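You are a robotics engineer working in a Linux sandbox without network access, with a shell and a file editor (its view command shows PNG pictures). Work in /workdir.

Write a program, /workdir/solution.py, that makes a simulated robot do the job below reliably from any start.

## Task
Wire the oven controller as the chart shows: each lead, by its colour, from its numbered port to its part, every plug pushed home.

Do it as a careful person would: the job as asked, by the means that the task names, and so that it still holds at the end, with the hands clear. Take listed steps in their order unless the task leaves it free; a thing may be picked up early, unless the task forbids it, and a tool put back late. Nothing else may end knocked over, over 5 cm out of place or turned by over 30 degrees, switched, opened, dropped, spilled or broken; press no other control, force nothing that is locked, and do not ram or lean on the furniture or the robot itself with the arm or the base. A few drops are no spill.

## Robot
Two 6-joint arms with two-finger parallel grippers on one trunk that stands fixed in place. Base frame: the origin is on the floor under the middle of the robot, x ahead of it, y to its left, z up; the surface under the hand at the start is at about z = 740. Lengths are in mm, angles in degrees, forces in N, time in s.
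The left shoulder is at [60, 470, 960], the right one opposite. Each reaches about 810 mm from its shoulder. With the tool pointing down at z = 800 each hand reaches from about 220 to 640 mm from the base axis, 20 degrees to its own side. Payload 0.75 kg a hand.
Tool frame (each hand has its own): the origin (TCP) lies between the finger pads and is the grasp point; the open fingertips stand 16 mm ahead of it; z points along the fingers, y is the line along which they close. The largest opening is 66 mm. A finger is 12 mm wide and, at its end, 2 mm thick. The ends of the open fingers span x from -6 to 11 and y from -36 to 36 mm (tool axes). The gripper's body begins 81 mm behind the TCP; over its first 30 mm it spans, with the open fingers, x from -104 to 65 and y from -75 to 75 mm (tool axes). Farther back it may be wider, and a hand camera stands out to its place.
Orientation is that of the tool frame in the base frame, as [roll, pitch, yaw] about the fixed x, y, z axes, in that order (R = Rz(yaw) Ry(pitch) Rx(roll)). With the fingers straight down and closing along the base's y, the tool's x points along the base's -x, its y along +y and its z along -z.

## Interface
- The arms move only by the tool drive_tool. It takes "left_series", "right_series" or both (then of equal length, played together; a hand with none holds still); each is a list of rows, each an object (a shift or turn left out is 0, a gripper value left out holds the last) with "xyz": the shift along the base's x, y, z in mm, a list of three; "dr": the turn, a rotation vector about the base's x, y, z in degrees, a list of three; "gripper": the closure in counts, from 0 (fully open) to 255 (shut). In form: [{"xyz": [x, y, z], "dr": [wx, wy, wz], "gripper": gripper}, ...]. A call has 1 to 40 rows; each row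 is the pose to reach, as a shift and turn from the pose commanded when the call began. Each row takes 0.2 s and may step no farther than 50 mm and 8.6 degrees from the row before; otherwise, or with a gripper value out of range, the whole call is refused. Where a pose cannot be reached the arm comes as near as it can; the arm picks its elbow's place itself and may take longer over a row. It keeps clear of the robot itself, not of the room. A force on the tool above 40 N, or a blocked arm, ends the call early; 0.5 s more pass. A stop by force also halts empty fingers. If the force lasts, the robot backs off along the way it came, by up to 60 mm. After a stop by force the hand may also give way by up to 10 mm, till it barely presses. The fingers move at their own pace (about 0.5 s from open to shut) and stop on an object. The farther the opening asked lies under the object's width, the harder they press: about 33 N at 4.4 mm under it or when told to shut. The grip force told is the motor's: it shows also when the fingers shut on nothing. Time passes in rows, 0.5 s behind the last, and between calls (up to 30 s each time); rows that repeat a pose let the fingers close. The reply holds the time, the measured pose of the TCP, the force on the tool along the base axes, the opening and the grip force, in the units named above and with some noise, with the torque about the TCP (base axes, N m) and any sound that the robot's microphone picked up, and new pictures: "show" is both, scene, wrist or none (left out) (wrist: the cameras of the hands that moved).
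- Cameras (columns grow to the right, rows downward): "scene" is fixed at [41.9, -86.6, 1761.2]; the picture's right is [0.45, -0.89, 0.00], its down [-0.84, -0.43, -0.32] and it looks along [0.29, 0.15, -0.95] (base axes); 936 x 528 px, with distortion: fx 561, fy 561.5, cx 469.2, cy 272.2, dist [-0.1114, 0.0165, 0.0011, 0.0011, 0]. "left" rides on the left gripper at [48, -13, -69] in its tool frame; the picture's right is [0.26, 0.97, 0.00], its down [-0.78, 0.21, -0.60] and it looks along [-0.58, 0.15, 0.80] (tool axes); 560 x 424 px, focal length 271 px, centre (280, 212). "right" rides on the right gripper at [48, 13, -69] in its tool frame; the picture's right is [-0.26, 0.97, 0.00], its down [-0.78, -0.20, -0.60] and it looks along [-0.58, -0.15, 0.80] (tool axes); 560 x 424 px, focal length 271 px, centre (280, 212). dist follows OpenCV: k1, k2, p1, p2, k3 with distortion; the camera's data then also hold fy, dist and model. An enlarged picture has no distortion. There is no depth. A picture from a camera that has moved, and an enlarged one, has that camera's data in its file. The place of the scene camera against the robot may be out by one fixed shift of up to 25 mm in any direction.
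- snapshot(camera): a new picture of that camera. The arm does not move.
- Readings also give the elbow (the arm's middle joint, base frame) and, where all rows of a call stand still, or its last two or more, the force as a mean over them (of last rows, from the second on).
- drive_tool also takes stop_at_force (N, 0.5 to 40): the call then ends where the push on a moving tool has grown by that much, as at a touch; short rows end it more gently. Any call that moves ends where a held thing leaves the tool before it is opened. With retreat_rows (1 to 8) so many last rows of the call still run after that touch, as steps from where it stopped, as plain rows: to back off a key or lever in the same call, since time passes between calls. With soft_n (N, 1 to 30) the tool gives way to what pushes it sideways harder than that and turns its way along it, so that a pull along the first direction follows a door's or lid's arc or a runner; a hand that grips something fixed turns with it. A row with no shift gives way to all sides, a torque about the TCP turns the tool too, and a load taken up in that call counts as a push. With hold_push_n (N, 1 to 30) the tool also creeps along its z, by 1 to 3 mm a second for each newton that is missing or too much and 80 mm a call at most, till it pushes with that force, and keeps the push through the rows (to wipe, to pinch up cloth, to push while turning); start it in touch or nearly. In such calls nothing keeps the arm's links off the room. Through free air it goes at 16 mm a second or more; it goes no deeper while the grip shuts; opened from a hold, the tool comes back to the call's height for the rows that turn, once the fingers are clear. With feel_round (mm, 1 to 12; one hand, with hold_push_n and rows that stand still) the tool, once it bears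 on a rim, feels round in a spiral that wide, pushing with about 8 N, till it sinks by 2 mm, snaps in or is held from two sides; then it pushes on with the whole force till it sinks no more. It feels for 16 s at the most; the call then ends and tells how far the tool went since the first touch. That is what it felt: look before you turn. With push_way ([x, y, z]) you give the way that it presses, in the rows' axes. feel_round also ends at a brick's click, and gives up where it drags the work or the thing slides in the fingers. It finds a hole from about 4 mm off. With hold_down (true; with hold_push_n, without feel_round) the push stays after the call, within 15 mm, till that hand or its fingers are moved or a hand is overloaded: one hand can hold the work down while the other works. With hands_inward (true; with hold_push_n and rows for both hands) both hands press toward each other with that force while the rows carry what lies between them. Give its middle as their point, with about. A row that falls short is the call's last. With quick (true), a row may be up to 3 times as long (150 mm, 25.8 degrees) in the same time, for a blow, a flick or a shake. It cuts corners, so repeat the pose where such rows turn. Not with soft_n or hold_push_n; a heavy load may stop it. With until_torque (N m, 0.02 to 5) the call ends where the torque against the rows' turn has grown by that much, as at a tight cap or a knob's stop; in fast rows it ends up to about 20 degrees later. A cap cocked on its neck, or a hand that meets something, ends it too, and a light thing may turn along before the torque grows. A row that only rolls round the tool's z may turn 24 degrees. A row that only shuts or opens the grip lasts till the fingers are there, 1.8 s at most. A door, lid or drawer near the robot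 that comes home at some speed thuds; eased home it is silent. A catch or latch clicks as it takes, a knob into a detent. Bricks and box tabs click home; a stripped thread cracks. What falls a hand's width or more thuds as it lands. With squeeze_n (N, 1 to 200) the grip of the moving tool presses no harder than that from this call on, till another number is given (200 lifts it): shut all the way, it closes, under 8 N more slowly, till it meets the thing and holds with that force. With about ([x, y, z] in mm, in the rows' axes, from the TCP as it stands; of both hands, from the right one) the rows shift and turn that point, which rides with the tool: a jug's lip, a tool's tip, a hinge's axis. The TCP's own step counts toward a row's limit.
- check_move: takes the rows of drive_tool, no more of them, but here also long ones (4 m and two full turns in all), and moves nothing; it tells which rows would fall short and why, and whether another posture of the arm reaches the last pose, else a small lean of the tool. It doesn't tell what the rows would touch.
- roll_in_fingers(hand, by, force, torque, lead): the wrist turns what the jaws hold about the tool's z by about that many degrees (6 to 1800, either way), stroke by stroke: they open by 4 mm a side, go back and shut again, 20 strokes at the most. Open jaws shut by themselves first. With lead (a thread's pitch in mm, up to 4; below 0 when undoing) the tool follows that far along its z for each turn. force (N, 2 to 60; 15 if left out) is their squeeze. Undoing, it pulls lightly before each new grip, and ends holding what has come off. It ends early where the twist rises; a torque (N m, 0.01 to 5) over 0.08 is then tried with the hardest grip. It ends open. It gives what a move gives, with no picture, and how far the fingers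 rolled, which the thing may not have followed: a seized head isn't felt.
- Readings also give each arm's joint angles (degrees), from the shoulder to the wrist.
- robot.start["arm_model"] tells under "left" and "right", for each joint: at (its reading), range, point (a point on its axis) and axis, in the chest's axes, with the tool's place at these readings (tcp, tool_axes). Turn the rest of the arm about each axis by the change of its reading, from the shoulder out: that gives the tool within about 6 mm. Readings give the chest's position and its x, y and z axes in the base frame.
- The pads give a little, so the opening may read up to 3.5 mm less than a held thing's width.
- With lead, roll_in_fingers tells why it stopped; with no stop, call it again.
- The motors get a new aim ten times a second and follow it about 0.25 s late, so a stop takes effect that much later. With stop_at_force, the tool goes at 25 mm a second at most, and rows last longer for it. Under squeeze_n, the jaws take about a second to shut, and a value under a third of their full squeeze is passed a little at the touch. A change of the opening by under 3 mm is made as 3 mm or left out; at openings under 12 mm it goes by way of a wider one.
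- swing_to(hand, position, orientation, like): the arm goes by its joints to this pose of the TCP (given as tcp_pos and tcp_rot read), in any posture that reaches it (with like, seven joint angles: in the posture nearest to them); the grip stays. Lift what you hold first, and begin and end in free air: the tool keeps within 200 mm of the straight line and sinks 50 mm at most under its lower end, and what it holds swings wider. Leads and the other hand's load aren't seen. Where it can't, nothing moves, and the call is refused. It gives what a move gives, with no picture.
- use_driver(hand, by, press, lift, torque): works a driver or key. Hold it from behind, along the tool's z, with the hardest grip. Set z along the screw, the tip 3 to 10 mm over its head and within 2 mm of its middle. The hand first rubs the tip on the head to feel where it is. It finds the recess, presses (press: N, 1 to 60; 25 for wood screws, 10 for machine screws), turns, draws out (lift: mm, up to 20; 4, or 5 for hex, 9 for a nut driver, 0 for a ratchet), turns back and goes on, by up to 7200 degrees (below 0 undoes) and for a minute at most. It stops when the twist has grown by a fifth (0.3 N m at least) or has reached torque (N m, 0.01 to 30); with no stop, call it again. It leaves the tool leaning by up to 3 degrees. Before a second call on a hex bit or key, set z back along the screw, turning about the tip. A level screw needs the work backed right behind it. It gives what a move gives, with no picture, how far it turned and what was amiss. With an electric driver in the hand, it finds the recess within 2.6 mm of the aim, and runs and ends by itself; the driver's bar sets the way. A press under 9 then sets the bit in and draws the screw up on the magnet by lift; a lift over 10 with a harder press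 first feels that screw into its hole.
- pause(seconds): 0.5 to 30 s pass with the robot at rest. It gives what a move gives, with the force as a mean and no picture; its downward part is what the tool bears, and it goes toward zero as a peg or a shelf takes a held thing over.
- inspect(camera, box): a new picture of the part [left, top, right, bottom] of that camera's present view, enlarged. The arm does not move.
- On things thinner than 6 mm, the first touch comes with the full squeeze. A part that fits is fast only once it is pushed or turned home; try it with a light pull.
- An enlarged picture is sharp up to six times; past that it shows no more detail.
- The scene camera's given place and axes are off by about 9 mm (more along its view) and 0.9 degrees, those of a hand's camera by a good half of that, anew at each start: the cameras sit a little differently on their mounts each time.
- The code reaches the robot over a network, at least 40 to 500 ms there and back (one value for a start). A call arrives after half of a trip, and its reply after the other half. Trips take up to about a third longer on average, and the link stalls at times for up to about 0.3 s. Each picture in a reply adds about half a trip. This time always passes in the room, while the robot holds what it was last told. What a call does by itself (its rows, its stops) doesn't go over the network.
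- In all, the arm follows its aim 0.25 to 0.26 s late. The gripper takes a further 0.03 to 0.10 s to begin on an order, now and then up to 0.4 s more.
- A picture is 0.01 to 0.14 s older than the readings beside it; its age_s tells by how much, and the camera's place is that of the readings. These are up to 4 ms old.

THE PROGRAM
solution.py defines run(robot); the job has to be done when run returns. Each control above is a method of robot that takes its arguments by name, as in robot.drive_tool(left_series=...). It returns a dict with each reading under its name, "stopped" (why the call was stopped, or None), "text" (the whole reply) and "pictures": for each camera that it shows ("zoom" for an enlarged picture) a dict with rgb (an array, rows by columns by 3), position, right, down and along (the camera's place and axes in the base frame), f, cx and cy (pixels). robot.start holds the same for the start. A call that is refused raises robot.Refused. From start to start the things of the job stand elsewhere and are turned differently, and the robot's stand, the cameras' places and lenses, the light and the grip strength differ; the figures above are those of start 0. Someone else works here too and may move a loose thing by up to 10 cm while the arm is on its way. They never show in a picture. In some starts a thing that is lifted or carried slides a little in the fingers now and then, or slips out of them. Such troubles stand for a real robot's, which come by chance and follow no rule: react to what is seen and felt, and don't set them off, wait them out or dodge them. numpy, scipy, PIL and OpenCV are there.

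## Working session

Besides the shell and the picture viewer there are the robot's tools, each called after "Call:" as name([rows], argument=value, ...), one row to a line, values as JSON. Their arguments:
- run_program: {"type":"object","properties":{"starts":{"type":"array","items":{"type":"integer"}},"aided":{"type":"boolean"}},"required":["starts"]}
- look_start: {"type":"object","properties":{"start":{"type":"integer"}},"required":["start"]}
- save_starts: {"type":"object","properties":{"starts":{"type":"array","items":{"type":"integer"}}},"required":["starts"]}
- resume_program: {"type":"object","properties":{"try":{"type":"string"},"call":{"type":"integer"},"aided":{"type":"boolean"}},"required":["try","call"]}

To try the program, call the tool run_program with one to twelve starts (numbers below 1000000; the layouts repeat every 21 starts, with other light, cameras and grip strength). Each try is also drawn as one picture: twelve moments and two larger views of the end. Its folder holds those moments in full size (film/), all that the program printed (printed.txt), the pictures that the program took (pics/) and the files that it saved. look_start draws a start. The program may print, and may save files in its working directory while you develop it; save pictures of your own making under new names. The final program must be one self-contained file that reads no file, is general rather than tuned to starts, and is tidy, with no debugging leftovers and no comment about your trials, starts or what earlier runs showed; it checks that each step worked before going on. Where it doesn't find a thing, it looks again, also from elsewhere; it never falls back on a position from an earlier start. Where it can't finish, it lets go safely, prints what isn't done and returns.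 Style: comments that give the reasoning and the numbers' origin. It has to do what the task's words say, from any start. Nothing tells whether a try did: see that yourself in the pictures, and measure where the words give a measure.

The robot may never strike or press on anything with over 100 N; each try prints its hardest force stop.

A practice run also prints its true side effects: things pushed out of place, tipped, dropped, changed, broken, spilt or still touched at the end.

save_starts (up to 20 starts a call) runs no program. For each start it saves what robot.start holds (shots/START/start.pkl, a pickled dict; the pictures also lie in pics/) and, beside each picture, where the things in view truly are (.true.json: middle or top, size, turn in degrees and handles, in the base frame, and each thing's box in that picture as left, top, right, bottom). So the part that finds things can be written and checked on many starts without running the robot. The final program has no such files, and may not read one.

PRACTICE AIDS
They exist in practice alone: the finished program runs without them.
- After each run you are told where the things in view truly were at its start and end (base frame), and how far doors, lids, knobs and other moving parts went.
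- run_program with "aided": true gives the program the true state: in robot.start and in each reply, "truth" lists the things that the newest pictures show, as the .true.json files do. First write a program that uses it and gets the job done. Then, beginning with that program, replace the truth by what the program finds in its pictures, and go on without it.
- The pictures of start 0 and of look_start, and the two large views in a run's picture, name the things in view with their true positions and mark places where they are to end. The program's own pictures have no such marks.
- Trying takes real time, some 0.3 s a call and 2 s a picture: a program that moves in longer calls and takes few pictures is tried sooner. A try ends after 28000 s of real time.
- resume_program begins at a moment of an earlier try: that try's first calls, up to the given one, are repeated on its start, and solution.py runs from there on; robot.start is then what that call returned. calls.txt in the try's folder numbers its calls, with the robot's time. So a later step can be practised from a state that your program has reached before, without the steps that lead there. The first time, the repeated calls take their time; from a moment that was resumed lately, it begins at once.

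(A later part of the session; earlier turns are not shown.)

```bash
cd /workdir; cat src/f_hand.py src/e_seeing.py
```

```text
class Trouble(Exception):
    """A step has not worked out; the plan is made anew from what is then seen."""


class Arm:
    """One arm with its hand and camera. Poses are in the board's frame and true,
    that is, with the calibration's offsets taken in."""

    STIFFNESS = np.array([2.7, 4.0, 6.0, 1.1, 1.8, 1.3])  # N m a degree: the readings' torque over the joints' lag
    TRAVEL_Z = 120.0  # here the rail and the housing pass over the tallest knob

    def __init__(self, robot, side):
        self.robot, self.side, self.calibration = robot, side, None
        chest = frame(np.transpose(robot.start["chest axes"]), robot.start["chest position"])
        self.kinematics = Kinematics(robot.start["arm_model"][side], chest)
        self.play = Play()
        self.read(robot.start)
        self.aim = self.told  # the pose last commanded, from which the rows count
        self.nominal = self.mount = inv(self.told) @ View(robot.start["pictures"][side]).told

    def read(self, reply):
        axes = Rotation.from_euler("xyz", reply[self.side + "_tcp_rot"], degrees=True).as_matrix()
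        self.told = frame(axes, reply[self.side + "_tcp_pos"])
        self.joints = self.kinematics.inverse(self.told, np.array(reply[self.side + "_joint angles"])[TURNING])
        self.opening = reply[self.side + "_opening"]
        self.force = np.array(reply[self.side + "_contact_force"])

    def tool(self):
        true = self.joints + self.calibration.offsets(self.side, self.joints)
        return inv(self.calibration.board()) @ self.kinematics.forward(true)[0]

    def camera(self):
        return self.tool() @ self.mount

    def joints_for(self, goal, near):
        true = self.kinematics.inverse(self.calibration.board() @ goal, near)
        return true - self.calibration.offsets(self.side, near)

    def strain(self, goal):
        return self.kinematics.strain(self.calibration.board() @ goal)

    def holds(self):
        """The pads give, so a barrel of 14 mm reads as about 12.5."""
        return 10.5 < self.opening < 14

    def picture(self):
        picture = self.robot.snapshot(camera=self.side)["pictures"][self.side]
        view = View(picture)
        mask_fingers(view, self.mount, self.opening)
        record(self, view, picture)
        return view

    def find_held(self, colour, expected):
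        """The held plug's pose in the tool's frame, from an enlarged picture of the fingertips."""
        picture = self.robot.inspect(camera=self.side, box=[180, 100, 392, 260])["pictures"]["zoom"]
        record(self, View(picture), picture)
        held = find_barrel(View(picture), self.mount, colour, expected, (4, 2.5, 8),
                           lambda points: clear_of_fingers(points, self.mount[:3, 3], self.opening))
        if held is None:
            raise Trouble(f"the {colour} plug does not sit well in the fingers")
        return held

    def locate(self, view, wired):
        """Improves the calibration with what the picture shows of the board."""
        camera, slopes, prior = self.calibration.predict(self)
        start, reaches = None, (5, 3, 2, 2)
        if np.sqrt(np.trace(prior[:3, :3])) > 1.0:  # degrees; too vague to go for the nearest edges
            root, score = np.linalg.cholesky(prior), board_score(view, camera)
            best, _ = search(lambda z: score(z @ root.T) - 0.5 * (z ** 2).sum(1), np.ones(6),
                             [(1, 2000), (0.4, 800), (0.2, 400), (0.1, 300), (0.05, 300)])
            start, reaches = root @ best, (8, 6, 4, 3, 2, 2)
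        empty = [name for name in SOCKETS if name not in wired]
        fit = Fit([view], lambda eye: board_outline(eye, empty), lambda x: nudge(camera, x), prior, reaches, start)
        good = fit.found >= 20 and fit.share > 0.5 if start is None else fit.found >= 100 and fit.share > 0.7
        log('locate', self.side, fit.x, fit.found, fit.share, good)
        if good:
            self.calibration.update(slopes, prior, fit)
        return good

    def send(self, aims, opening=None):
        """Drives through commanded poses. Gives the reply; its "stopped" tells of an early end."""
        steps = []
        for before, aim in zip([self.aim] + aims, aims):
            change = gap(aim, before)
            count = int(max(np.linalg.norm(change[3:]) / 48, np.linalg.norm(change[:3]) / 8.3)) + 1
            steps += [nudge(before, change * k / count) for k in range(1, count + 1)]
        grip = {} if opening is None else {"gripper": int(round(255 * (1 - opening / WIDEST)))}
        for first in range(0, len(steps), 40):
            changes = [gap(step, self.aim) for step in steps[first:first + 40]]
            rows = [{"xyz": change[3:].tolist(), "dr": change[:3].tolist(), **grip} for change in changes]
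            reply = self.robot.drive_tool(**{self.side + "_series": rows})
            self.read(reply)
            self.aim = nudge(self.aim, changes[-1])
            log('send', self.side, len(rows), self.tool()[:3, 3], 'q', self.joints.round(), 'lag', self.kinematics.inverse(self.aim, self.joints) - self.joints, 'F', self.force, self.opening, reply['stopped'] or '', *[l for l in reply['text'].split('\n') if 'heard' in l])
            if reply["stopped"] or apart(self.aim, self.told) > 60:
                self.aim = self.told  # an early end makes the measured pose the commanded one
                self.play.doubt()
                break
        return reply

    def go(self, *goals, pace=35.0, ways=None, push=None, opening=None, within=25.0):
        """Straight lines through the goals, pace mm a row, each joint commanded
        ahead by its play in the way it turns (or in the given ways). With push, a
        force in N, the hand is in touch with something: each joint then also gets
        the command that its share of that load bends out of it, so the hand stays in line."""
        here, joints, aims = self.tool(), self.joints, []
        first = joints
        for goal in goals:
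            change = gap(goal, here)
            count = int(max(np.linalg.norm(change[3:]) / pace, np.linalg.norm(change[:3]) / 6)) + 1
            for k in range(1, count + 1):
                before, joints = joints, self.joints_for(nudge(here, change * k / count), joints)
                turning = Play.ways((joints - before) * count) if ways is None else ways
                lead = self.play.lead(turning)
                if push is not None:
                    levers = np.degrees(self.kinematics.forward(joints)[1][3:].T) / 1000
                    lead += levers @ self.calibration.board()[:3, :3] @ push / self.STIFFNESS
                aims.append(self.kinematics.forward(joints + lead)[0])
            here = goal
        reply = self.send(aims + aims[-1:], opening)
        log('   miss', gap(self.tool(), here))
        if push is None:
            if reply["stopped"] or apart(here, self.tool()) > within:
                raise Trouble(f"the {self.side} hand was held back")
            moved = (self.joints - first) * turning > 0.03
            lags = self.kinematics.inverse(self.aim, self.joints) - self.joints
            self.play.learn(turning if ways is None else turning * moved, lags, np.linalg.norm(joints - first))
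        return reply

    def creep(self, *goals):
        """A call for each 20 mm, so that a cord drawing taut is felt before it is tugged."""
        for goal in goals:
            start = self.tool()
            change = gap(goal, start)
            count = int(np.linalg.norm(change[3:]) / 20) + 1
            for k in range(1, count + 1):
                self.go(nudge(start, change * k / count), within=11)

    def settle(self, goal, within):
        for _ in range(3):
            self.go(goal)
            if apart(goal, self.tool()) < within:
                break

    def facing(self, place):
        """The level way from the shoulder to place, and its heading."""
        way = unit((place - carry(inv(self.calibration.board()), self.kinematics.shoulder)) * [1, 1, 0])
        return way, np.degrees(np.arctan2(way[1], way[0]))

    def travel(self, goal, opening=None, wary=False):
        """Up, across and down to goal. A long turn goes by way of facing outward,
        as the other way round would wind the wrist up."""
        start, end = (shifted(T, max(self.TRAVEL_Z - T[2, 3], 0) * Z) for T in (self.tool(), goal))
        way = [start, end]
        if np.linalg.norm(gap(end, start)[:3]) > 100:
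            middle = (start + end)[:3, 3] / 2
            way.insert(1, hand_pose(middle, self.facing(middle)[1]))
        way = [T for T in way if min(apart(T, self.tool()), apart(T, goal)) > 10]
        if wary:
            self.creep(*way, goal)
        else:
            self.go(*way, goal, pace=45, opening=opening)

    def outlook(self, place, height):
        """A pose from which place shows in the half of the picture that the fingers
        leave free: between straight under the camera and 35 degrees ahead."""
        way, heading = self.facing(place)
        poses = []
        for back, lean in ((0.2, 0), (0.4, 0), (0.6, 8), (0.8, 15), (1.1, 25)):
            x, y, _ = place - back * height * way
            poses.append(hand_pose((min(x, -45), y, height), heading, lean))
        return poses[np.argmin(self.strain(np.array(poses)) + 0.3 * np.arange(len(poses)))]

    def open_to(self, opening):
        self.send([self.aim], opening)
# ---------------------------------------------------------------- finding things


def board_score(view, camera):
    """A score for many changes of the camera's pose: how well the board's colours then fit."""
    points, expected = board_patches(camera[:3, 3])
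    tones = view.tones()

    def score(changes):
        uv = view.pixels_for(camera, changes, points)
        return (view.shows(uv) * (likeness(sample(tones, uv), expected) - 0.4)).sum(1)
    return score


def find_board(view, seed):
    """The board's place and heading in the base frame, roughly, from the scene camera.
    The search spreads over what the arms can reach of a table at z = 740."""
    guess = pose((520, 0, 740))
    camera = inv(guess) @ view.told
    score = board_score(view, camera)

    def fitness(places):
        rotvec = np.outer(-places[:, 2], Z)
        eyes = np.einsum("nij,nj->ni", turn(rotvec), camera[:3, 3] - places * [1, 1, 0])
        return score(np.c_[rotvec, eyes - camera[:3, 3]]) - places[:, 2] ** 2

    best, _ = search(fitness, np.array([70, 130, 3.0]), [(1, 4000), (0.3, 1000), (0.1, 500), (0.03, 300)], seed)
    return guess[:3, 3] + best * [1, 1, 0], best[2]


def find_mount(view, nominal, opening):
    """Where a hand camera really sits, from the fingers' edges; None if they do not show well."""
    model = finger_outline(opening)
    brightness = np.log(view.rgb.mean(2) + 20)

    def contrast(shifts):
        outside, inside = (sample(brightness, view.pixels_for(nominal, np.c_[0 * shifts, shifts], points))
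                           for points in (model[0] + model[2], model[0] - model[2]))
        return np.clip(outside - inside, -0.5, 0.5).sum(1)

    spread = np.array([0.3, 0.3, 0.3, 4.5, 4.5, 4.5])  # a good half of the scene camera's error
    shift, _ = search(contrast, spread[3:], [(1, 2500), (0.35, 800), (0.12, 400)])
    fit = Fit([view], lambda eye: model, lambda x: nudge(nominal, x), np.diag(spread ** 2),
              (4, 3, 2, 2), np.r_[0, 0, 0, shift])
    log('mount', fit.x, fit.found, fit.share)
    return nudge(nominal, fit.x) if fit.share > 0.7 else None


def fit_plug(view, camera, colour, guess, spread, reaches):
    """A plug's pose near guess and its Fit. spread is for x, y, z, heading and pitch."""
    def place(x):
        return guess @ pose(x[:3], x[3], x[4])
    fit = Fit([view], lambda eye: plug_outline(eye, colour), lambda x: inv(place(x)) @ camera,
              np.diag(np.square(spread)), reaches)
    return place(fit.x), fit


def find_barrel(view, camera, colour, guess, spread, shows):
    """The pose of a plug that is held in line, by the pads or by a socket, or None.
    spread tells how far it may have slid, sunk and pitched from guess, shows(points)
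    what is not hidden. The pin is left out: it mirrors what is behind it."""
    def outline(eye, plug):
        model = plug_outline(eye, colour, pin=False)
        return model[:, shows(carry(plug, model[0]))]

    local, spread = inv(guess) @ camera, np.array(spread, float)
    points, _, outward, steps = outline(local[:3, 3], guess)
    pixel = np.linalg.norm(local[:3, 3]) / view.f  # mm
    soft = cv2.GaussianBlur(view.rgb, (0, 0), max(0.35 / pixel, 0.6))

    def contrast(slips):
        rotvec = np.outer(slips[:, 2], Y)
        eyes = np.einsum("nij,nj->ni", turn(rotvec), local[:3, 3] - slips[:, [0, 0, 1]] * [1, 0, 1])
        changes = np.c_[rotvec, eyes - local[:3, 3]]
        outside, inside = (sample(soft, view.pixels_for(local, changes, points + way * outward))
                           for way in (0.8, -0.8))
        return np.tanh(((outside - inside) * steps).sum(2) / 20).sum(1) - 0.3 * ((slips / spread) ** 2).sum(1)

    (x, z, pitch), _ = search(contrast, spread, [(1, 3000), (0.25, 800), (0.08, 400)])
    rough = guess @ pose((x, 0, z), pitch=pitch)

    def place(x):
        return rough @ pose(x[:3], x[3], x[4])
    fit = Fit([view], lambda eye: outline(eye, rough), lambda x: inv(place(x)) @ camera,
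              np.diag(np.square([1.5, 0.5, spread[1] / 2, 0.8, spread[2] / 2])),
              np.array([2.5, 1.5, 1, 0.8]) * max(view.f / 271, 2))
    log('barrel', colour, np.array([x, z, pitch]), fit.x, fit.found, fit.share)
    return place(fit.x) if fit.found >= 22 and fit.share > 0.5 else None


Plug = namedtuple("Plug", "colour pose")


class TopView:
    """The table in front of the board as if seen from straight above, a pixel to
    the mm, at the height of a lying plug's axis. Rows run along x, columns along y."""

    CORNER, SHAPE = np.array([-330.0, -600.0]), (330, 1160)
    GRID = np.dstack([*(np.indices(SHAPE) + CORNER[:, None, None]), np.full(SHAPE, BARREL_RADIUS)])

    def __init__(self, view, camera):
        self.view, self.camera = view, camera
        uv = np.clip(view.pixels(camera, self.GRID), -9, 9999)
        sight = self.GRID - camera[:3, 3]
        # Beyond 1.6 mm a pixel, or seen flatter than 30 degrees, a barrel is too vague.
        self.seen = view.shows(uv) & (np.linalg.norm(sight, axis=2) < min(1.6 * view.f, 2 * camera[2, 3]))
        tones = sample(view.tones(), uv) * self.seen[..., None]
        filled = np.where(self.seen, tones[..., 0], np.median(tones[..., 0][self.seen]) if self.seen.any() else 0)
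        surround = cv2.medianBlur(np.uint8(np.clip(filled * 80 + 160, 0, 255)), 61) / 80 - 2
        self.colours = {c: shares * self.seen for c, shares in colour_maps(tones, surround).items()}
        self.dark = np.float32(np.clip(2.5 * (surround - filled) - 0.5, 0, 1))

    @classmethod
    def at(cls, image, places, points):
        """A map's values at points (x, y) of a thing, for each of its places (x, y, heading)."""
        points, places = np.asarray(points, float), np.atleast_2d(places)
        turned = np.exp(1j * np.radians(places[:, 2:])) * (points[:, 0] + 1j * points[:, 1])
        rows, columns = places[:, :1] + turned.real, places[:, 1:2] + turned.imag
        return sample(image, np.stack([columns - cls.CORNER[1], rows - cls.CORNER[0]], -1))

    def shows(self, plug):
        corners = [(x, y) for x in (SLEEVE_END, 22) for y in (-BARREL_RADIUS, BARREL_RADIUS)]
        return self.at(np.float32(self.seen), flat(plug), corners).min() > 0.5

    def behind(self, colour, points):
        """How much of this colour shows in the line of sight through points at any height; NaN where unseen."""
        eye = self.camera[:3, 3]
        landing = eye + (points - eye) * (eye[2] - BARREL_RADIUS) / (eye[2] - points[..., 2:])
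        uv = np.clip(landing[..., 1::-1] - self.CORNER[::-1], -9, 9999)
        inside = ((uv > 0) & (uv < self.SHAPE[::-1])).all(-1) & (sample(np.float32(self.seen), uv) > 0.99)
        return np.where(inside, sample(self.colours[colour], uv), np.nan)

    def plug_score(self, colour, places):
        """Colour on the barrel, none beside it or on the pin, a dark sleeve, then the cord."""
        def mean(image, xs, ys):
            return self.at(image, places, [(x, y) for x in xs for y in ys]).mean(1)
        shares = self.colours[colour]
        return (mean(shares, (-11, -6, 0, 6, 11), (-4.5, 0, 4.5)) - mean(shares, (-10, 0, 10), (-11, 11))
                - 0.5 * mean(shares, (20, 24, 28), (-3, 3)) + 0.2 * mean(shares, (-29, -32), (-1, 1))
                + 0.5 * mean(self.dark * (1 - shares), (-22, -20, -18), (-1, 1)))

    def plugs(self):
        found = []
        for colour, shares in self.colours.items():
            # A barrel fills a square of 9 mm, a cord of 4 mm does not.
            solid = np.uint8(cv2.blur(shares, (9, 9)) > 0.7)
            count, _, sizes, middles = cv2.connectedComponentsWithStats(solid)
            for k in sorted(range(1, count), key=lambda k: -sizes[k, cv2.CC_STAT_AREA])[:6]:
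                start = np.r_[middles[k, ::-1] + self.CORNER, 0]
                best, score = search(lambda x: self.plug_score(colour, start + x), np.array([5, 5, 120.0]),
                                     [(1, 1500), (0.15, 300), (0.04, 150)])
                x, y, heading = start + best
                guess = pose((x, y, BARREL_RADIUS), heading)
                if score < 0.9 or not self.shows(guess) or any(apart(guess, other.pose) < 12 for other in found):
                    continue
                plug, fit = fit_plug(self.view, self.camera, colour, guess, (2, 2, 0.7, 6, 2), (4, 3, 2, 2))
                log('  blob', colour, np.array([x, y, wrapped(heading)]), score, fit.x, fit.found, fit.share)
                # A plug that is plugged in would seem to lie with its pin inside the board.
                if fit.found >= 35 and fit.share > 0.5 and carry(plug, PIN_TIP * X)[0] < 6:
                    found.append(Plug(colour, lying(plug)))
        return found




class Cords:
    """Other leads' cords round a lying plug. A cord is where every view shows its
    colour in the line of sight, which finds hanging ones as well as lying ones."""

    GRID = np.stack(np.meshgrid(np.arange(-24, 47, 2), np.arange(-20, 21, 2), np.arange(-4, 39, 3),
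                                indexing="ij"), -1)

    def __init__(self, plug, tops):
        points = carry(plug.pose, self.GRID)
        agreed = [np.fmin.reduce([top.behind(colour, points) for top in tops])
                  for colour in COLOURS if colour != plug.colour]
        filled = np.nan_to_num(agreed).max(0)
        self.x, self.y = self.GRID[..., 0, 0], self.GRID[..., 0, 1]
        self.any_height = filled.max(2)
        self.low = (filled * (self.GRID[..., 2] < 11)).max(2)  # on the table or on the barrel

    def near(self):
        """Whether a cord comes where the fingers or the pin could catch it."""
        return (self.any_height[(np.abs(self.y) <= 14) & (self.x > -14)] > 0.5).sum() >= 4

    def way_in(self, random):
        """Where along the barrel, and how far aside, the shut fingertips come down
        clear of cords. A little behind the middle leaves room to slide under the push."""
        def cost(along, aside):
            lengthwise = np.exp(-((self.x - along) / 8) ** 4)
            tips, swept = lengthwise * np.exp(-((self.y - aside) / 5) ** 2), lengthwise * (np.abs(self.y) < 15)
            return (np.average(self.any_height, weights=tips) + 2 * np.average(self.low, weights=swept)
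                    + ((along + 2) / 30) ** 2 + (aside / 40) ** 2 + 0.01 * random.random())
        return min(((along, aside) for along in range(-8, 5, 2) for aside in range(-8, 9, 2)), key=lambda at: cost(*at))
```

```bash
cd /workdir; cat src/a_geometry.py src/c_models.py src/debug.py dev/tail.py build.sh
```

```text
from collections import Counter, namedtuple
from itertools import combinations, permutations

import cv2
import numpy as np
from scipy.spatial.transform import Rotation

# ---------------------------------------------------------------- poses
# A pose is a 4 x 4 matrix. A small change of pose is six numbers: a rotation
# vector in degrees and a shift in mm.


def unit(v):
    v = np.asarray(v, float)
    return v / (np.linalg.norm(v, axis=-1, keepdims=True) + 1e-12)


def turn(rotvec):
    return Rotation.from_rotvec(np.array(rotvec, float), degrees=True).as_matrix()


def pose(position=(0, 0, 0), heading=0.0, pitch=0.0, roll=0.0):
    """Pose whose x axis has this heading and points up by pitch."""
    T = np.eye(4)
    T[:3, :3] = Rotation.from_euler("xyz", [roll, -pitch, heading], degrees=True).as_matrix()
    T[:3, 3] = position
    return T


def frame(axes, position):
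    """Pose from axes (columns) that may be a little out of square."""
    u, _, vt = np.linalg.svd(np.array(axes, float))
    T = pose(position)
    T[:3, :3] = u @ vt
    return T


def inv(T):
    return np.linalg.inv(T)


def carry(T, points):
    return np.asarray(points, float) @ T[:3, :3].T + T[:3, 3]


def nudge(T, change):
    """T turned about its own origin and shifted, in its parent's axes."""
    moved = T.copy()
    moved[:3, :3] = turn(change[:3]) @ T[:3, :3]
    moved[:3, 3] += change[3:]
    return moved


def shifted(T, shift):
    return pose(shift) @ T


def gap(goal, T):
    """The change that nudges T onto goal."""
    rotvec = Rotation.from_matrix(goal[:3, :3] @ T[:3, :3].T).as_rotvec(degrees=True)
    return np.r_[rotvec, goal[:3, 3] - T[:3, 3]]


def apart(A, B):
    return np.linalg.norm(A[:3, 3] - B[:3, 3])


def heading_of(T):
    return np.degrees(np.arctan2(T[..., 1, 0], T[..., 0, 0]))


def flat(T):
    """x, y and heading, for one pose or many."""
    return np.stack([T[..., 0, 3], T[..., 1, 3], heading_of(T)], -1)


def pitch_of(T):
    return np.degrees(np.arcsin(np.clip(T[2, 0], -1, 1)))


def wrapped(angle):
    return (angle + 180) % 360 - 180


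def spaced(a, b, count):
    """Points evenly spread between a and b, without the ends."""
    return np.linspace(np.array(a, float), np.array(b, float), count + 2)[1:-1]


# ---------------------------------------------------------------- the board
# All work is laid out in the board's frame: the origin is on the table under
# port 3, x runs into the board, y to the left, z up. The sizes are measured
# from enlarged pictures; where the board stands is found anew on each run.

SOCKET_Z, SOCKET_RADIUS = 40.0, 3.6
PLATE_TOP, PLATE_ENDS, ROUNDING = 8.0, (-461.0, 382.0), 4.7
LABEL_Z = (63.9, 82.2)
DISPLAY = (20.8, 94.3, 79.3, 103.1)
KNOBS = {"SONDA": 160.0, "GAS": 115.0, "FAISCA": 148.0, "ALARME": 135.0}  # tops of what stands on the boxes
# name: middle y, width, depth, top, label width, colour (the table being grey 115)
BOXES = {
    "FONTE": (310.0, 99.6, 80.5, 89.4, 58.3, (40, 42, 46)),
    "SONDA": (185.0, 69.8, 80.5, 89.4, 58.3, (45, 80, 130)),
    "controller": (0.0, 210.0, 90.3, 109.4, 0, (150, 150, 150)),
    "GAS": (-195.0, 74.9, 80.5, 89.4, 58.3, (140, 115, 25)),
    "FAISCA": (-300.0, 69.8, 80.5, 89.4, 58.3, (120, 35, 35)),
    "ALARME": (-398.5, 63.2, 72.1, 89.2, 50.8, (85, 92, 105)),
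}
PARTS = [name for name in BOXES if name != "controller"]
SOCKETS = {f"port {n}": 40.0 * (3 - n) for n in range(1, 6)}
SOCKETS.update({name: BOXES[name][0] for name in PARTS})
CORNERS = np.array([[[0, y - w / 2, PLATE_TOP], [depth, y + w / 2, top]]
                    for y, w, depth, top, _, _ in BOXES.values()])
LIGHTER, DARKER, LESS_BROWN = (1, 1, 1), (-1, -1, -1), (0, 0.4, 1)
X, Y, Z = np.eye(3)


def clear_of_boxes(points, eye):
    """Which points no box hides from eye."""
    way = (eye - points)[:, None] + 1e-9
    near = (CORNERS[:, 0] + 1.5 - points[:, None]) / way
    far = (CORNERS[:, 1] - 1.5 - points[:, None]) / way
    enters, leaves = np.minimum(near, far).max(2), np.maximum(near, far).min(2)
    return ~((leaves > enters) & (leaves > 0)).any(1)


def board_outline(eye, empty=tuple(SOCKETS)):
    """Empty sockets, labels, the display, the plate's foot and the boxes' silhouettes."""
    outline = Outline()
    angle = np.linspace(0, 2 * np.pi, 16, endpoint=False)
    ring = np.outer(np.cos(angle), Y) + np.outer(np.sin(angle), Z)
    for name in empty:
        middle = np.array([0, SOCKETS[name], SOCKET_Z])
        outline.add(middle + SOCKET_RADIUS * ring, np.cross(X, ring), ring, LIGHTER)
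    labels = [(y - w / 2, y + w / 2, *LABEL_Z, DARKER) for y, _, _, _, w, _ in BOXES.values() if w]
    for y0, y1, z0, z1, step in labels + [(*DISPLAY, LIGHTER)]:
        for z, out in ((z0, -Z), (z1, Z)):
            outline.add(spaced([0, y0, z], [0, y1, z], 12), Y, out, step)
        for y, out in ((y0, -Y), (y1, Y)):
            outline.add(spaced([0, y, z0], [0, y, z1], 6), Z, out, step)
    foot = spaced([0.5, PLATE_ENDS[0], 0.8], [0.5, PLATE_ENDS[1], 0.8], 100)
    outline.add(foot, Y, -X - Z, LESS_BROWN)
    # A rounded edge shows where the line of sight grazes it.
    for core in CORNERS + [[ROUNDING], [-ROUNDING]]:
        for axis, along in enumerate((X, Y, Z)):
            for ends in ((0, 0), (0, 1), (1, 0), (1, 1)):
                pick = np.insert(ends, axis, 0)
                start = core[pick, range(3)]
                length = core[1, axis] - core[0, axis]
                out = (2 * pick - 1) * (1 - along)
                grazing = unit(np.cross(along, start - eye))
                grazing *= np.sign(grazing @ out)
                if (grazing * out > -1e-9).all():
                    edge = spaced(start, start + length * along, int(length / 9))
                    outline.add(edge + ROUNDING * grazing, along, grazing)
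    model = outline.arrays()
    return model[:, clear_of_boxes(model[0], eye)]


def board_patches(eye):
    """Points on the board's faces with their tones, for a first rough match."""
    points, colours = [], []

    def patch(low, high, colour, pitch=9.0):
        grid = [spaced(a, b, max(1, int((b - a) / pitch))) for a, b in zip(low, high)]
        grid = np.stack(np.meshgrid(*grid), -1).reshape(-1, 3)
        points.append(grid)
        colours.append(np.tile(colour, (len(grid), 1)))

    for (low, high), (y, _, _, top, label, colour) in zip(CORNERS, BOXES.values()):
        patch(low, [0, high[1], 53 if label else 30], colour)
        patch([0, low[1], top], high, 1.25 * np.array(colour), 14)
        if label:
            patch([0, y - label / 2, LABEL_Z[0]], [0, y + label / 2, LABEL_Z[1]], (130, 130, 130), 6)
    patch([0, DISPLAY[0], DISPLAY[2]], [0, DISPLAY[1], DISPLAY[3]], (40, 35, 35), 7)
    patch([0, PLATE_ENDS[0], 5], [0, PLATE_ENDS[1], 5], (125, 98, 70))
    patch([-22, PLATE_ENDS[0], 0], [-22, PLATE_ENDS[1], 0], (115, 115, 115))
    for (left, _), (_, right) in zip(CORNERS, CORNERS[1:]):
        patch([0, right[1], PLATE_TOP], [30, left[1], PLATE_TOP], (110, 85, 60), 7)
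    points, colours = np.vstack(points), np.vstack(colours)
    seen = clear_of_boxes(points, eye)
    return points[seen], tone(colours[seen]) - tone([115, 115, 115])


def likeness(tones, expected, width=0.25):
    """1 where tones match, falling to 0; brightness counts half, as shading changes it."""
    return np.exp(-0.5 * (((tones - expected) * [0.5, 1, 1]) ** 2).sum(-1) / width ** 2)


# ---------------------------------------------------------------- a plug
# Its frame: the origin in the middle of the coloured barrel, x along the pin.
# Barrel 14 by 28 mm, pin 30 mm, black sleeve 10 mm.

BARREL_RADIUS, BARREL_HALF = 7.0, 13.9
PIN_RADIUS, PIN_TIP = 3.1, 43.5
SLEEVE_END, SLEEVE_RADII = -24.0, (3.0, 3.85)
HOME = PIN_TIP - BARREL_HALF  # the tip's depth when the barrel meets the face
# colour: its two hue values against the table's grey (medians of some 40 plugs each)
HUES = {"red": (1.0, 0.07), "green": (-0.75, 0.55), "blue": (-0.4, -0.56), "yellow": (0.18, 1.1)}
COLOURS = [*HUES, "white"]
# colour: how red, green and blue change from the barrel to something grey
FADING = {"red": (-2, 1, 1), "green": (1, -1.6, 0.4), "blue": (1, 0.3, -1.5),
          "yellow": (-0.7, -0.6, 1.3), "white": DARKER}


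def lying(plug):
    """This pose laid flat on the table."""
    return pose(np.r_[plug[:2, 3], BARREL_RADIUS], heading_of(plug))


def in_line(socket, depth=HOME, roll=0.0):
    """A plug on a socket's axis, its tip that far past the face."""
    return pose((depth - PIN_TIP, SOCKETS[socket], SOCKET_Z), roll=roll)


def colour_maps(tones, surround):
    """For each lead colour, 0 to 1 for how well each pixel has it. Shade and gloss
    weaken a hue but do not turn it. White is grey that is a fifth or more
    brighter than the table round it."""
    hue, maps = tones[..., 1:], {}
    for colour, (a, b) in HUES.items():
        along, across = (hue @ way / (a * a + b * b) for way in ((a, b), (-b, a)))
        maps[colour] = np.clip(4 * along - 1, 0, 1) * np.clip(3 - 8 * np.abs(across) / (0.4 + np.abs(along)), 0, 1)
    grey = np.clip(3 - 15 * np.linalg.norm(hue, axis=-1), 0, 1)
    maps["white"] = grey * np.clip(8 * (tones[..., 0] - surround) - 1, 0, 1)
    return {colour: np.float32(shares) for colour, shares in maps.items()}


def plug_outline(eye, colour, pin=True):
    outline = Outline()
    distance = np.hypot(eye[1], eye[2])
    toward = np.array([0, eye[1], eye[2]]) / distance
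    across = np.cross(X, toward)

    def sides(x0, x1, r0, r1, count, step):
        x, r = spaced(x0, x1, count)[:, None], spaced(r0, r1, count)[:, None]
        taper = (r1 - r0) / (x1 - x0)
        cosine = np.clip((r0 + taper * (eye[0] - x0)) / distance, -0.95, 0.95)
        for side in (-1, 1):
            out = cosine * toward + side * np.sqrt(1 - cosine ** 2) * across
            outline.add(x * X + r * out, X + taper * out, out, step)

    def rim(x, radius, facing, count, step):
        # Of an end that faces the eye the far half is silhouette, else the near half.
        angle = np.linspace(-1.15, 1.15, count) + np.pi * (facing * (eye[0] - x) > 0)
        out = np.outer(np.cos(angle), toward) + np.outer(np.sin(angle), across)
        along = np.cross(X, out)
        corner = (x - 0.8 * facing) * X + (radius - 0.8) * out  # rims are rounded by 0.8 mm
        grazing = unit(np.cross(along, corner - eye))
        grazing *= np.sign((grazing * (facing * X + out)).sum(1))[:, None]
        outline.add(corner + 0.8 * grazing, along, grazing, step)

    sides(-BARREL_HALF + 1, BARREL_HALF - 1, BARREL_RADIUS, BARREL_RADIUS, 14, FADING[colour])
    for facing in (-1, 1):
        rim(facing * BARREL_HALF, BARREL_RADIUS, facing, 13, FADING[colour])
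    if pin:
        sides(BARREL_HALF, PIN_TIP, PIN_RADIUS, PIN_RADIUS, 12, (0, 0, 0))
        rim(PIN_TIP, PIN_RADIUS, 1, 9, (0, 0, 0))
    sides(SLEEVE_END, -BARREL_HALF, *SLEEVE_RADII, 6, LIGHTER)
    if eye[0] < -BARREL_HALF:
        angle = np.linspace(-1.3, 1.3, 11)
        out = np.outer(np.cos(angle), toward) + np.outer(np.sin(angle), across)
        outline.add(-(BARREL_HALF + 0.3) * X + SLEEVE_RADII[1] * out, np.cross(X, out), out, LIGHTER)
    # Drop the points whose line of sight runs through another piece of the plug.
    model = outline.arrays()
    sight = model[0][:, None] + np.linspace(0.5, 40, 40)[:, None] * unit(eye - model[0])[:, None]
    joints = [SLEEVE_END, -BARREL_HALF, BARREL_HALF, PIN_TIP + 0.1]
    piece = np.searchsorted(joints, sight[..., 0])
    radius = np.array([2.6, 3.7, BARREL_RADIUS + 0.2, PIN_RADIUS + 0.2, 0])[piece]
    other = piece != np.searchsorted(joints, model[0][:, :1])
    return model[:, ~(other & (np.hypot(sight[..., 1], sight[..., 2]) < radius)).any(1)]


# ---------------------------------------------------------------- the fingers
# Each is a wedge, measured from pictures at several openings (tool frame).

WIDEST = 66.0
TIP_FRONT, TIP_BACK, TIP_Z, TIP_THICK = -1.8, 8.1, 16.0, 2.06
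FRONT_EDGE = np.array([-0.355, 0.098, -1])  # from the tip up the inner face
BACK_EDGE = np.array([0.204, 0.426, -1])  # from the tip up the outer face


def finger_outline(opening):
    outline = Outline()
    for side in (-1, 1):
        mirror = np.array([1, side, 1])
        front = np.array([TIP_FRONT, opening / 2, TIP_Z]) * mirror
        back = np.array([TIP_BACK, opening / 2, TIP_Z]) * mirror
        outer = back + side * TIP_THICK * Y
        outline.add(spaced(front, front + 44 * FRONT_EDGE * mirror, 20), FRONT_EDGE * mirror, -side * Y, LIGHTER)
        outline.add(spaced(outer, outer + 32 * BACK_EDGE * mirror, 20), BACK_EDGE * mirror, side * Y + Z, LIGHTER)
        outline.add(spaced(front, back, 10), X, -side * Y, LIGHTER)
    return outline.arrays()


def clear_of_fingers(points, eye, opening):
    """Which points between the fingers they do not hide from eye."""
    sight = points[:, None] + np.linspace(0.02, 0.6, 40)[:, None] * (eye - points)[:, None]
    x, y, up = sight[..., 0], np.abs(sight[..., 1]) - opening / 2, TIP_Z - sight[..., 2]
    return ~((up > 0) & (x > TIP_FRONT + up * FRONT_EDGE[0] - 0.5) & (x < TIP_BACK + up * BACK_EDGE[0] + 0.5)
             & (y > up * FRONT_EDGE[1] - 0.3) & (y < TIP_THICK + up * BACK_EDGE[1])).any(1)


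def mask_fingers(view, mount, opening, margin=0.5):
    """Takes the fingers, grown by margin mm, and their round roots out of view.free."""
    for side in (-1, 1):
        def section(up):
            front, back = TIP_FRONT + up * FRONT_EDGE[0], TIP_BACK + up * BACK_EDGE[0]
            inner = opening / 2 + up * FRONT_EDGE[1] - margin
            outer = opening / 2 + TIP_THICK + up * BACK_EDGE[1] + margin
            return [(x, side * y, TIP_Z - up) for x in (front - margin, back + margin) for y in (inner, outer)]
        root = [(x, side * (opening / 2 + y), z) for x, z in ((29, -42), (29, -60), (10, -30), (-25, -70))
                for y in (8, 60)]
        for solid in (section(-margin) + section(80), root):
            uv = np.clip(view.pixels(mount, solid), -5000, 5000)
            cv2.fillConvexPoly(view.free, cv2.convexHull(np.int32(np.round(uv))), 0)


FINGERS_DOWN = np.diag([-1.0, 1, -1, 1])


def hand_pose(position=(0, 0, 0), heading=0.0, lean=0.0):
    """The tool with its fingers down, their tips swung forward by lean."""
    return pose(position, heading, lean) @ FINGERS_DOWN


def grip_on_plug(lean, along=0.0, heading=0.0):
    """The tool's pose in a lying plug's frame: the middle of the fingertips' 10 mm
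    on the barrel, and their lower corner 1 mm over the table."""
    past_axis = (BARREL_RADIUS - 1 - 5 * np.sin(np.radians(lean))) / np.cos(np.radians(lean))
    return hand_pose((along, 0, 0), heading, lean) @ pose((-(TIP_FRONT + TIP_BACK) / 2, 0, past_axis - TIP_Z))


def hand_points(opening):
    """Points on the parts of the hand that could touch the board, as the other hand's camera shows them."""
    def sheet(xs, ys, z):
        return [(x, y, z) for x in np.linspace(*xs, 4) for y in np.arange(ys[0], ys[1] + 1, 12.5)]
    fingers = [(x, side * (opening / 2 + y), TIP_Z - up) for up in range(0, 70, 8) for side in (-1, 1)
               for x in (TIP_FRONT + up * FRONT_EDGE[0], TIP_BACK + up * BACK_EDGE[0])
               for y in (0, TIP_THICK + min(up, 40) * BACK_EDGE[1])]
    rail, housing = sheet((-30, 30), (-75, 75), -81), sheet((-104, -55), (-25, 25), -100)
    return np.array(fingers + rail + housing + sheet((40, 65), (-25, 25), -62))


def clearance(tool, points, wired):
    """How far these points of the hand stay from the board and the plugs in it."""
    solids = [*CORNERS, [[0, PLATE_ENDS[0], 0], [100, PLATE_ENDS[1], PLATE_TOP]]]
    solids += [[[22, SOCKETS[name] - 18, 0], [58, SOCKETS[name] + 18, top]] for name, top in KNOBS.items()]
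    solids += [[[SLEEVE_END - BARREL_HALF, SOCKETS[name] - BARREL_RADIUS, SOCKET_Z - BARREL_RADIUS],
                [0, SOCKETS[name] + BARREL_RADIUS, SOCKET_Z + BARREL_RADIUS]] for name in wired]
    solids, points = np.array(solids), carry(tool, points)[:, None]
    return np.maximum(solids[:, 0] - points, points - solids[:, 1]).max(2).min()


import pickle, time, os
np.set_printoptions(suppress=True, precision=2, linewidth=250)
LOGFILE = ['log.txt']
NOW = dict(call=0, t=0.0, truth=None)
def log(*a):
    a = [round(float(x), 2) if isinstance(x, (float, np.floating)) else x for x in a]
    if LOGFILE[0]:
        with open(LOGFILE[0], 'a') as f: print(f"[{NOW['call']} {NOW['t']:.0f}s]", *a, file=f)
    else: print(*a)
def dump(name, thing):
    if LOGFILE[0] == 'log.txt':
        with open(name, 'ab') as f: pickle.dump(thing, f)
def record(arm, view, picture):
    view.number = NOW['call']
    dump('views.pkl', dict(n=view.number, side=arm.side, mount=arm.mount, opening=arm.opening, tool=arm.tool(), board=arm.calibration.board(), joints=arm.joints))
    log('picture', arm.side, round(view.f))
def packed(reply, fn):
    out = dict(reply)
    out['pictures'] = {k: dict(p, rgb=fn(p['rgb'])) for k, p in (reply.get('pictures') or {}).items()}
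    return out
def read_tape(name):
    out = []
    with open(name, 'rb') as f:
        while True:
            try: out.append(pickle.load(f))
            except EOFError: return out
class TapeEnd(BaseException): pass
class Tape:
    """Records the robot's replies; with a tape, plays its first calls back before going live."""
    def __init__(self, robot, tape=None, upto=None):
        self.robot, self.played = robot, read_tape(tape)[:None if upto is None else upto + 1] if tape else []
        self.Refused = robot.Refused if robot else RuntimeError
        NOW['call'] = -1
        self.start = self.call('start', {})
    def call(self, name, kw):
        NOW['call'] += 1
        if NOW['call'] < len(self.played):
            was, _, reply = self.played[NOW['call']]
            if was != name: raise TapeEnd(f'call {NOW["call"]}: {name} but tape has {was}')
            reply = packed(reply, lambda b: cv2.imdecode(b, 1))
        elif self.robot is None: raise TapeEnd('end')
        else: reply = self.robot.start if name == 'start' else getattr(self.robot, name)(**kw)
        dump('tape.pkl', (name, kw, packed(reply, lambda a: cv2.imencode('.png', a)[1])))
        NOW['t'] = reply.get('time_s', NOW['t']); NOW['truth'] = reply.get('truth') or NOW['truth']
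        return reply
    def __getattr__(self, name):
        return lambda **kw: self.call(name, kw)


plain_run = run
def run(robot):
    plain_run(Tape(robot))
#!/bin/bash
# dev build: parts + debug + a tail (default dev/tail.py records a tape)
cd /workdir; cat src/a_*.py src/debug.py src/[b-z]_*.py ${@:-dev/tail.py} > solution.py; python3 -c "import ast;ast.parse(open('solution.py').read())"
```

```bash
cd /workdir; cat src/b_fitting.py src/d_arms.py
```

```text
# ---------------------------------------------------------------- pictures


def tone(rgb):
    """Brightness and two hue values as logarithms, so that exposure and colour
    cast only add a constant. The 12 keeps the grain of dark pixels down."""
    r, g, b = np.moveaxis(np.log(np.asarray(rgb, np.float32) + 12), -1, 0)
    return np.stack([(r + g + b) / 3, r - g, g - b], -1)


def sample(image, uv):
    """Image values at sub-pixel places."""
    flat = np.float32(uv).reshape(-1, uv.shape[-2], 2)
    values = cv2.remap(image, flat[..., 0], flat[..., 1], cv2.INTER_LINEAR,
                       borderMode=cv2.BORDER_REPLICATE)
    return values.reshape(uv.shape[:-1] + image.shape[2:])


class View:
    """A picture with its lens. free marks the pixels that no finger hides."""

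    def __init__(self, picture):
        self.f = float(picture["f"])
        self.centre = np.array([picture["cx"], picture["cy"]], float)
        rgb = picture["rgb"]
        if "dist" in picture:
            lens = np.array([[self.f, 0, self.centre[0]],
                             [0, picture.get("fy", self.f), self.centre[1]], [0, 0, 1]])
            square = lens.copy()
            square[1, 1] = self.f
            rgb = cv2.undistort(rgb, lens, np.array(picture["dist"], float), None, square)
        self.rgb = rgb.astype(np.float32)
        self.size = np.array(rgb.shape[1::-1])
        self.free = np.ones(rgb.shape[:2], np.float32)
        axes = np.column_stack([picture["right"], picture["down"], picture["along"]])
        self.told = frame(axes, picture["position"])

    def pixels(self, camera, points):
        seen = (np.asarray(points, float) - camera[:3, 3]) @ camera[:3, :3]
        return self.project(seen)

    def project(self, seen):
        return self.centre + self.f * seen[..., :2] / np.maximum(seen[..., 2:], 1e-3)

    def pixels_for(self, camera, changes, points):
        """The points' pixels for each of many changes of the camera's pose."""
        eyes, axes = camera[:3, 3] + changes[:, 3:], turn(changes[:, :3]) @ camera[:3, :3]
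        return np.clip(self.project((points - eyes[:, None]) @ axes), -9, 9999)

    def rays(self, camera, uv):
        flat = (np.asarray(uv, float) - self.centre) / self.f
        return np.concatenate([flat, np.ones_like(flat[..., :1])], -1) @ camera[:3, :3].T

    def shows(self, uv):
        inside = ((uv > 2) & (uv < self.size - 3)).all(-1)
        return inside & (sample(self.free, np.clip(uv, -9, 9999)) > 0.5)

    def tones(self):
        """Tone of each pixel against the grey that fills most of a picture: the table."""
        tones = tone(self.rgb)
        some = tones[::4, ::4][self.free[::4, ::4] > 0.5]
        grey = some[(np.hypot(some[:, 1], some[:, 2]) < 0.22) & (some[:, 0] > 4.2)]
        return tones - np.median(grey if len(grey) > 50 else some, axis=0)


class Outline:
    """Points on a thing's visible edges, each with the edge's direction, the way
    out of the thing, and how the colour changes that way (zero: unknown)."""

    def __init__(self):
        self.pieces = []

    def add(self, points, along, outward, step=(0, 0, 0), keep=True):
        columns = [np.broadcast_to(np.array(c, float), points.shape)
                   for c in (points, along, outward, unit(step))]
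        self.pieces.append(np.stack(columns)[:, np.broadcast_to(keep, len(points))])

    def arrays(self):
        return np.concatenate(self.pieces, axis=1)


def find_edges(view, uv, normals, steps, reach):
    """Offset along each normal to the best edge within reach pixels, and its strength."""
    t = np.arange(-reach - 1, reach + 1.01, 0.5)
    line = uv[:, None] + t[:, None] * normals[:, None]
    sideways = normals[:, None, ::-1] * [1, -1]
    profile = sum(sample(view.rgb, line + k * sideways) for k in (-1, 0, 1)) / 3
    slope = profile[:, 2:] - profile[:, :-2]
    strength = np.where(steps.any(1)[:, None], (slope * steps[:, None]).sum(2),
                        np.linalg.norm(slope, axis=2))
    before, here, after, t = strength[:, :-2], strength[:, 1:-1], strength[:, 2:], t[2:-2]
    peaks = np.where((here >= before) & (here > after), here, 0)
    best = np.argmax(peaks * np.exp(-0.5 * (t / (0.8 * reach + 0.5)) ** 2), axis=1)
    at = np.arange(len(uv)), best
    bend = np.minimum(before[at] - 2 * here[at] + after[at], -1e-6)
    return t[best] + np.clip(0.25 * (before[at] - after[at]) / bend, -0.5, 0.5), peaks[at]


class Fit:
    """Lays a model's outline on the edges of pictures from one camera pose.

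    outline(eye) gives the model's edges as seen from eye, camera(x) the camera's
    pose in the model's frame for unknowns x, which are 0 with covariance prior
    beforehand. The search narrows through reaches (pixels). Afterwards x and
    covariance hold the result, found the count of points that lie on an edge,
    and share their part of all that should show."""

    NOISE = 0.6  # pixels; edges scatter by 0.2, but neighbours err alike

    def __init__(self, views, outline, camera, prior, reaches, start=None):
        self.x = np.zeros(len(prior)) if start is None else np.array(start, float)
        self.covariance, self.found, self.share = prior, 0, 0.0
        belief = np.linalg.inv(prior)
        for reach in reaches:
            eye = camera(self.x)
            others = [camera(self.x + 0.01 * e) for e in np.eye(len(prior))]
            model = outline(eye[:3, 3])
            measured = [self.measure(view, model, eye, others, reach) for view in views]
            slopes, offsets, trust = (np.concatenate(m) for m in zip(*measured))
            if len(offsets) < 6:
                return
            change = np.zeros(len(prior))
            for width in np.geomspace(reach, max(reach / 4, 1.0), 6):
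                weight = trust / (1 + ((offsets - slopes @ change) / width) ** 2) ** 2
                weight /= max(self.NOISE, 0.15 * reach) ** 2
                information = slopes.T @ (weight[:, None] * slopes) + belief
                change = np.linalg.solve(information, slopes.T @ (weight * offsets) - belief @ self.x)
            self.x = self.x + change
        on_edge = (np.abs(offsets - slopes @ change) < 1.0) & (trust > 0.3)
        self.covariance = np.linalg.inv(information)
        self.found, self.share = int(on_edge.sum()), float(on_edge.mean())

    @staticmethod
    def measure(view, model, eye, others, reach):
        points, along, outward, steps = model[:, view.shows(view.pixels(eye, model[0]))]
        if not len(points):
            return np.zeros((0, len(others))), np.zeros(0), np.zeros(0)
        uv = view.pixels(eye, points)
        normals = unit(view.pixels(eye, points + 0.1 * along) - uv)[:, ::-1] * [1, -1]
        normals *= np.sign(((view.pixels(eye, points + 0.1 * outward) - uv) * normals).sum(1))[:, None]
        offsets, strength = find_edges(view, uv, normals, steps, reach)
        slopes = np.stack([((view.pixels(o, points) - uv) * normals).sum(1) for o in others], 1)
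        # Grain alone makes slopes of up to 4 grey levels a pixel.
        return slopes / 0.01, offsets, np.clip(strength / 4 - 1, 0, 1)


def search(score, spread, rounds, seed=0):
    """Best x of score(many x), by drawing ever closer round the best so far."""
    random = np.random.default_rng(seed)
    best = np.zeros((1, len(spread)))
    for scale, count in rounds:
        drawn = best[random.integers(len(best), size=count)]
        x = np.vstack([best, drawn + random.normal(size=drawn.shape) * spread * scale])
        scores = np.concatenate([score(part) for part in np.array_split(x, 1 + len(x) // 500)])
        order = np.argsort(-scores)
        best = x[order[:max(3, int(25 * scale))]]
    return best[0], scores[order[0]]


# ---------------------------------------------------------------- the arms

TURNING = [0, 1, 3, 4, 5, 6]  # the third of the seven joint readings is fixed


class Kinematics:
    """The arm as robot.start describes it, in the base frame."""

    def __init__(self, model, chest):
        self.rest = np.array(model["at"])[TURNING]
        self.points = carry(chest, model["point"])[TURNING]
        self.axes = unit(np.array(model["axis"])[TURNING]) @ chest[:3, :3].T
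        self.tool = chest @ frame(np.transpose(model["tool_axes"]), model["tcp"])
        self.shoulder = self.points[1]
        chain = [self.shoulder, self.points[2], self.points[4], self.tool[:3, 3]]
        self.upper, self.fore, self.hand = np.linalg.norm(np.diff(chain, axis=0), axis=1)

    def forward(self, joints):
        """The tool's pose, and its change for a degree of each joint."""
        T, axes, points = np.eye(4), [], []
        for axis, point, R in zip(self.axes, self.points, turn(self.axes * (joints - self.rest)[:, None])):
            axes.append(T[:3, :3] @ axis)
            points.append(carry(T, point))
            link = pose(point - R @ point)
            link[:3, :3] = R
            T = T @ link
        T = T @ self.tool
        return T, np.vstack([np.transpose(axes), np.radians(np.cross(axes, T[:3, 3] - points)).T])

    def inverse(self, goal, joints):
        """The joint angles for goal, in the posture of the given ones."""
        for _ in range(40):
            T, slopes = self.forward(joints)
            step = np.linalg.solve(slopes.T @ slopes + 1e-3 * np.eye(6), slopes.T @ gap(goal, T))
            joints = joints + step / max(1, np.abs(step).max() / 15)
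            if np.abs(step).max() < 1e-3:
                break
        return joints

    def strain(self, T):
        """For one pose or many: 0 where it is easy, about 1 near the limits,
        infinite past them. A stretched arm reads much friction as force, and a
        straight wrist has to spin for every small move."""
        backward, fingers = T[..., :3, 0], T[..., :3, 2]
        wrist = T[..., :3, 3] - self.hand * fingers - self.shoulder
        reach = np.linalg.norm(wrist, axis=-1)
        slack, out = self.upper + self.fore - reach, unit(wrist * [1, 1, 0])
        cosine = (reach ** 2 + self.fore ** 2 - self.upper ** 2) / (2 * reach * self.fore)
        rise = (np.arcsin(wrist[..., 2] / reach) - np.arccos(np.clip(cosine, -1, 1)))[..., None]
        forearm, under = np.cos(rise) * out + np.sin(rise) * Z, np.sin(rise) * out - np.cos(rise) * Z
        bend = np.degrees(np.arccos(np.clip((forearm * fingers).sum(-1), -1, 1)))
        # The hand must not lean past the forearm, nor face backward: either winds a joint up.
        wound = ((under * fingers).sum(-1) < -0.03) | ((out * backward).sum(-1) > 0.5)
        strain = (np.maximum(0, 110 - slack) / 75) ** 2 + (np.maximum(0, 24 - bend) / 12) ** 2
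        return np.where((slack < 22) | (reach < 170) | (bend < 14) | wound, np.inf, strain)


class Calibration:
    """A Kalman filter for where the board stands and what the joints' readings
    are off by. Each arm has six steady offsets, and six small ones that hold only
    near the posture of its last picture (sag and play)."""

    STEADY = np.array([1.5, 1.5, 1.5, 3.0, 3.0, 3.0])  # degrees; the hand is off by 2 to 6
    LOCAL = np.array([0.10, 0.15, 0.25, 0.25, 0.2, 0.25])  # scatter left by steady offsets

    def __init__(self, place, heading):
        self.state = np.r_[heading, place, np.zeros(24)]
        # The scene camera places the board to about 25 mm; the table's height is given.
        spread = np.r_[2.0, 25, 25, 3, self.STEADY, self.LOCAL, self.STEADY, self.LOCAL]
        self.covariance = np.diag(spread ** 2)
        self.posture = {}

    @staticmethod
    def slots(side):
        first = 4 if side == "left" else 16
        return slice(first, first + 6), slice(first + 6, first + 12)

    def board(self):
        return pose(self.state[1:4], self.state[0])

    def memory(self, side, joints):
        return np.exp(-np.linalg.norm(joints - self.posture.get(side, joints)) / 50)

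    def offsets(self, side, joints):
        steady, local = self.slots(side)
        return self.state[steady] + self.memory(side, joints) * self.state[local]

    def predict(self, arm):
        """The camera's pose on the board, its slopes to the state, and its covariance."""
        steady, local = self.slots(arm.side)
        kept = max(self.memory(arm.side, arm.joints) - 0.01, 0)
        self.posture[arm.side] = arm.joints
        self.state[local] *= kept
        self.covariance[local] *= kept
        self.covariance[:, local] *= kept
        self.covariance[local, local] += np.diag((1 - kept ** 2) * self.LOCAL ** 2)
        camera = arm.camera()
        slopes = np.zeros((6, len(self.state)))
        for k in [*range(4), *range(steady.start, steady.stop)]:
            self.state[k] += 0.01
            slopes[:, k] = gap(arm.camera(), camera) / 0.01
            self.state[k] -= 0.01
        slopes[:, local] = slopes[:, steady]
        return camera, slopes, slopes @ self.covariance @ slopes.T + 1e-4 * np.eye(6)

    def update(self, slopes, prior, fit):
        gain = self.covariance @ slopes.T @ np.linalg.inv(prior)
        self.state += gain @ fit.x
        self.covariance -= gain @ (prior - fit.covariance) @ gain.T


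class Play:
    """How far each joint trails its command. Friction holds a joint until the
    command is half a band ahead of the band's middle, which gravity shifts. Both
    are learnt from every free move, by a Kalman filter for each joint."""

    HALF = np.array([0.16, 1.0, 0.42, 0.27, 0.23, 0.05])  # degrees, from moves to and fro
    SCATTER = np.array([0.10, 0.13, 0.15, 0.3, 0.2, 0.35])  # what this model leaves unexplained

    def __init__(self):
        self.state = np.c_[np.zeros(6), self.HALF]
        self.covariance = np.array([np.diag([1.0, 0.2 * half]) ** 2 for half in self.HALF])

    @staticmethod
    def ways(step):
        """Each joint's direction; one that is as good as there rests inside its band."""
        return np.clip(step / 0.06, -1, 1)

    def lead(self, ways):
        return self.state[:, 0] + ways * self.state[:, 1]

    def doubt(self):
        self.covariance[:, 0, 0] += 0.5 ** 2

    def learn(self, ways, lags, travel):
        self.covariance[:, 0, 0] += 0.04 ** 2 + (0.015 * travel) ** 2
        self.covariance[:, 1, 1] += (0.002 * travel * self.HALF) ** 2
        for j in np.flatnonzero(np.abs(ways) > 0.5):
            slopes = np.array([1, ways[j]])
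            spread = self.covariance[j] @ slopes
            gain = spread / (slopes @ spread + self.SCATTER[j] ** 2)
            bound = 3 * np.sqrt(slopes @ spread + self.SCATTER[j] ** 2)  # more is a tug, not friction
            self.state[j] += gain * np.clip(lags[j] - slopes @ self.state[j], -bound, bound)
            self.covariance[j] -= np.outer(gain, spread)
```

```bash
cd /workdir; ./build.sh; time python3 dev/t20.py 0 4 6 16 2>&1 | cut -c1-900
```

```text
0 board [493.  15.] 10: | y-174R15>(-200,-4,0) y-222R20>4 y-4L25>SONDA | b-98R25>GAS neither hand can get at the blue plugs
4 moves 1
4 board [497.  13.] 10: | w47L30>(-200,-116,-25) *b-109R25>(-200,-372,-25) w96L30>5 *g-384R15>(-120,12,0) w-116R20>ALARME | g12L25>(-184,60,0) g60L20>(-152,12,0) g12L20>(-184,60,0) g60L20>(-152,12,0) g12L20>(-184,60,0) g60L20>(-152,12,0) g12L20>(-184,60,0) g60L20>(-152,12,0) g12L20>(-184,60,0) g60L20>(-152,12,0) g12L20>(-184,60,0) g60L20>(-152,12,0) g12L20>(-184,60,0) g60L20>(-152,12,0) g12L20>(-184,60,0) g60L20>(-152,12,0) g12L20>(-184,60,0) g60L20>(-152,12,0) g12L20>(-184,60,0) 23 moves 3
6 board [494.  19.] 9: | *y-185R0>(-200,-100,-25) b-64R25>GAS *w91L30>(-200,-148,-25) b-13L25>1 | y-100L30>SONDA y-133R25>4 | r285L8>(-200,-36,0) r-36R25>FAISCA neither hand can get at the red plugs
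8 moves 1
16 board [544. 119.] 10: | w45L30>(-200,-148,0) w97L30>5 *g-379R15>(-200,-100,0) w-148R25>ALARME | b-55L30>GAS b-19L25>1 | y-134R30>(-200,-4,25) y-4L20>SONDA neither hand can get at the yellow plugs
8 moves 1
real	0m12.690s
user	0m12.159s
sys	0m1.085s
```

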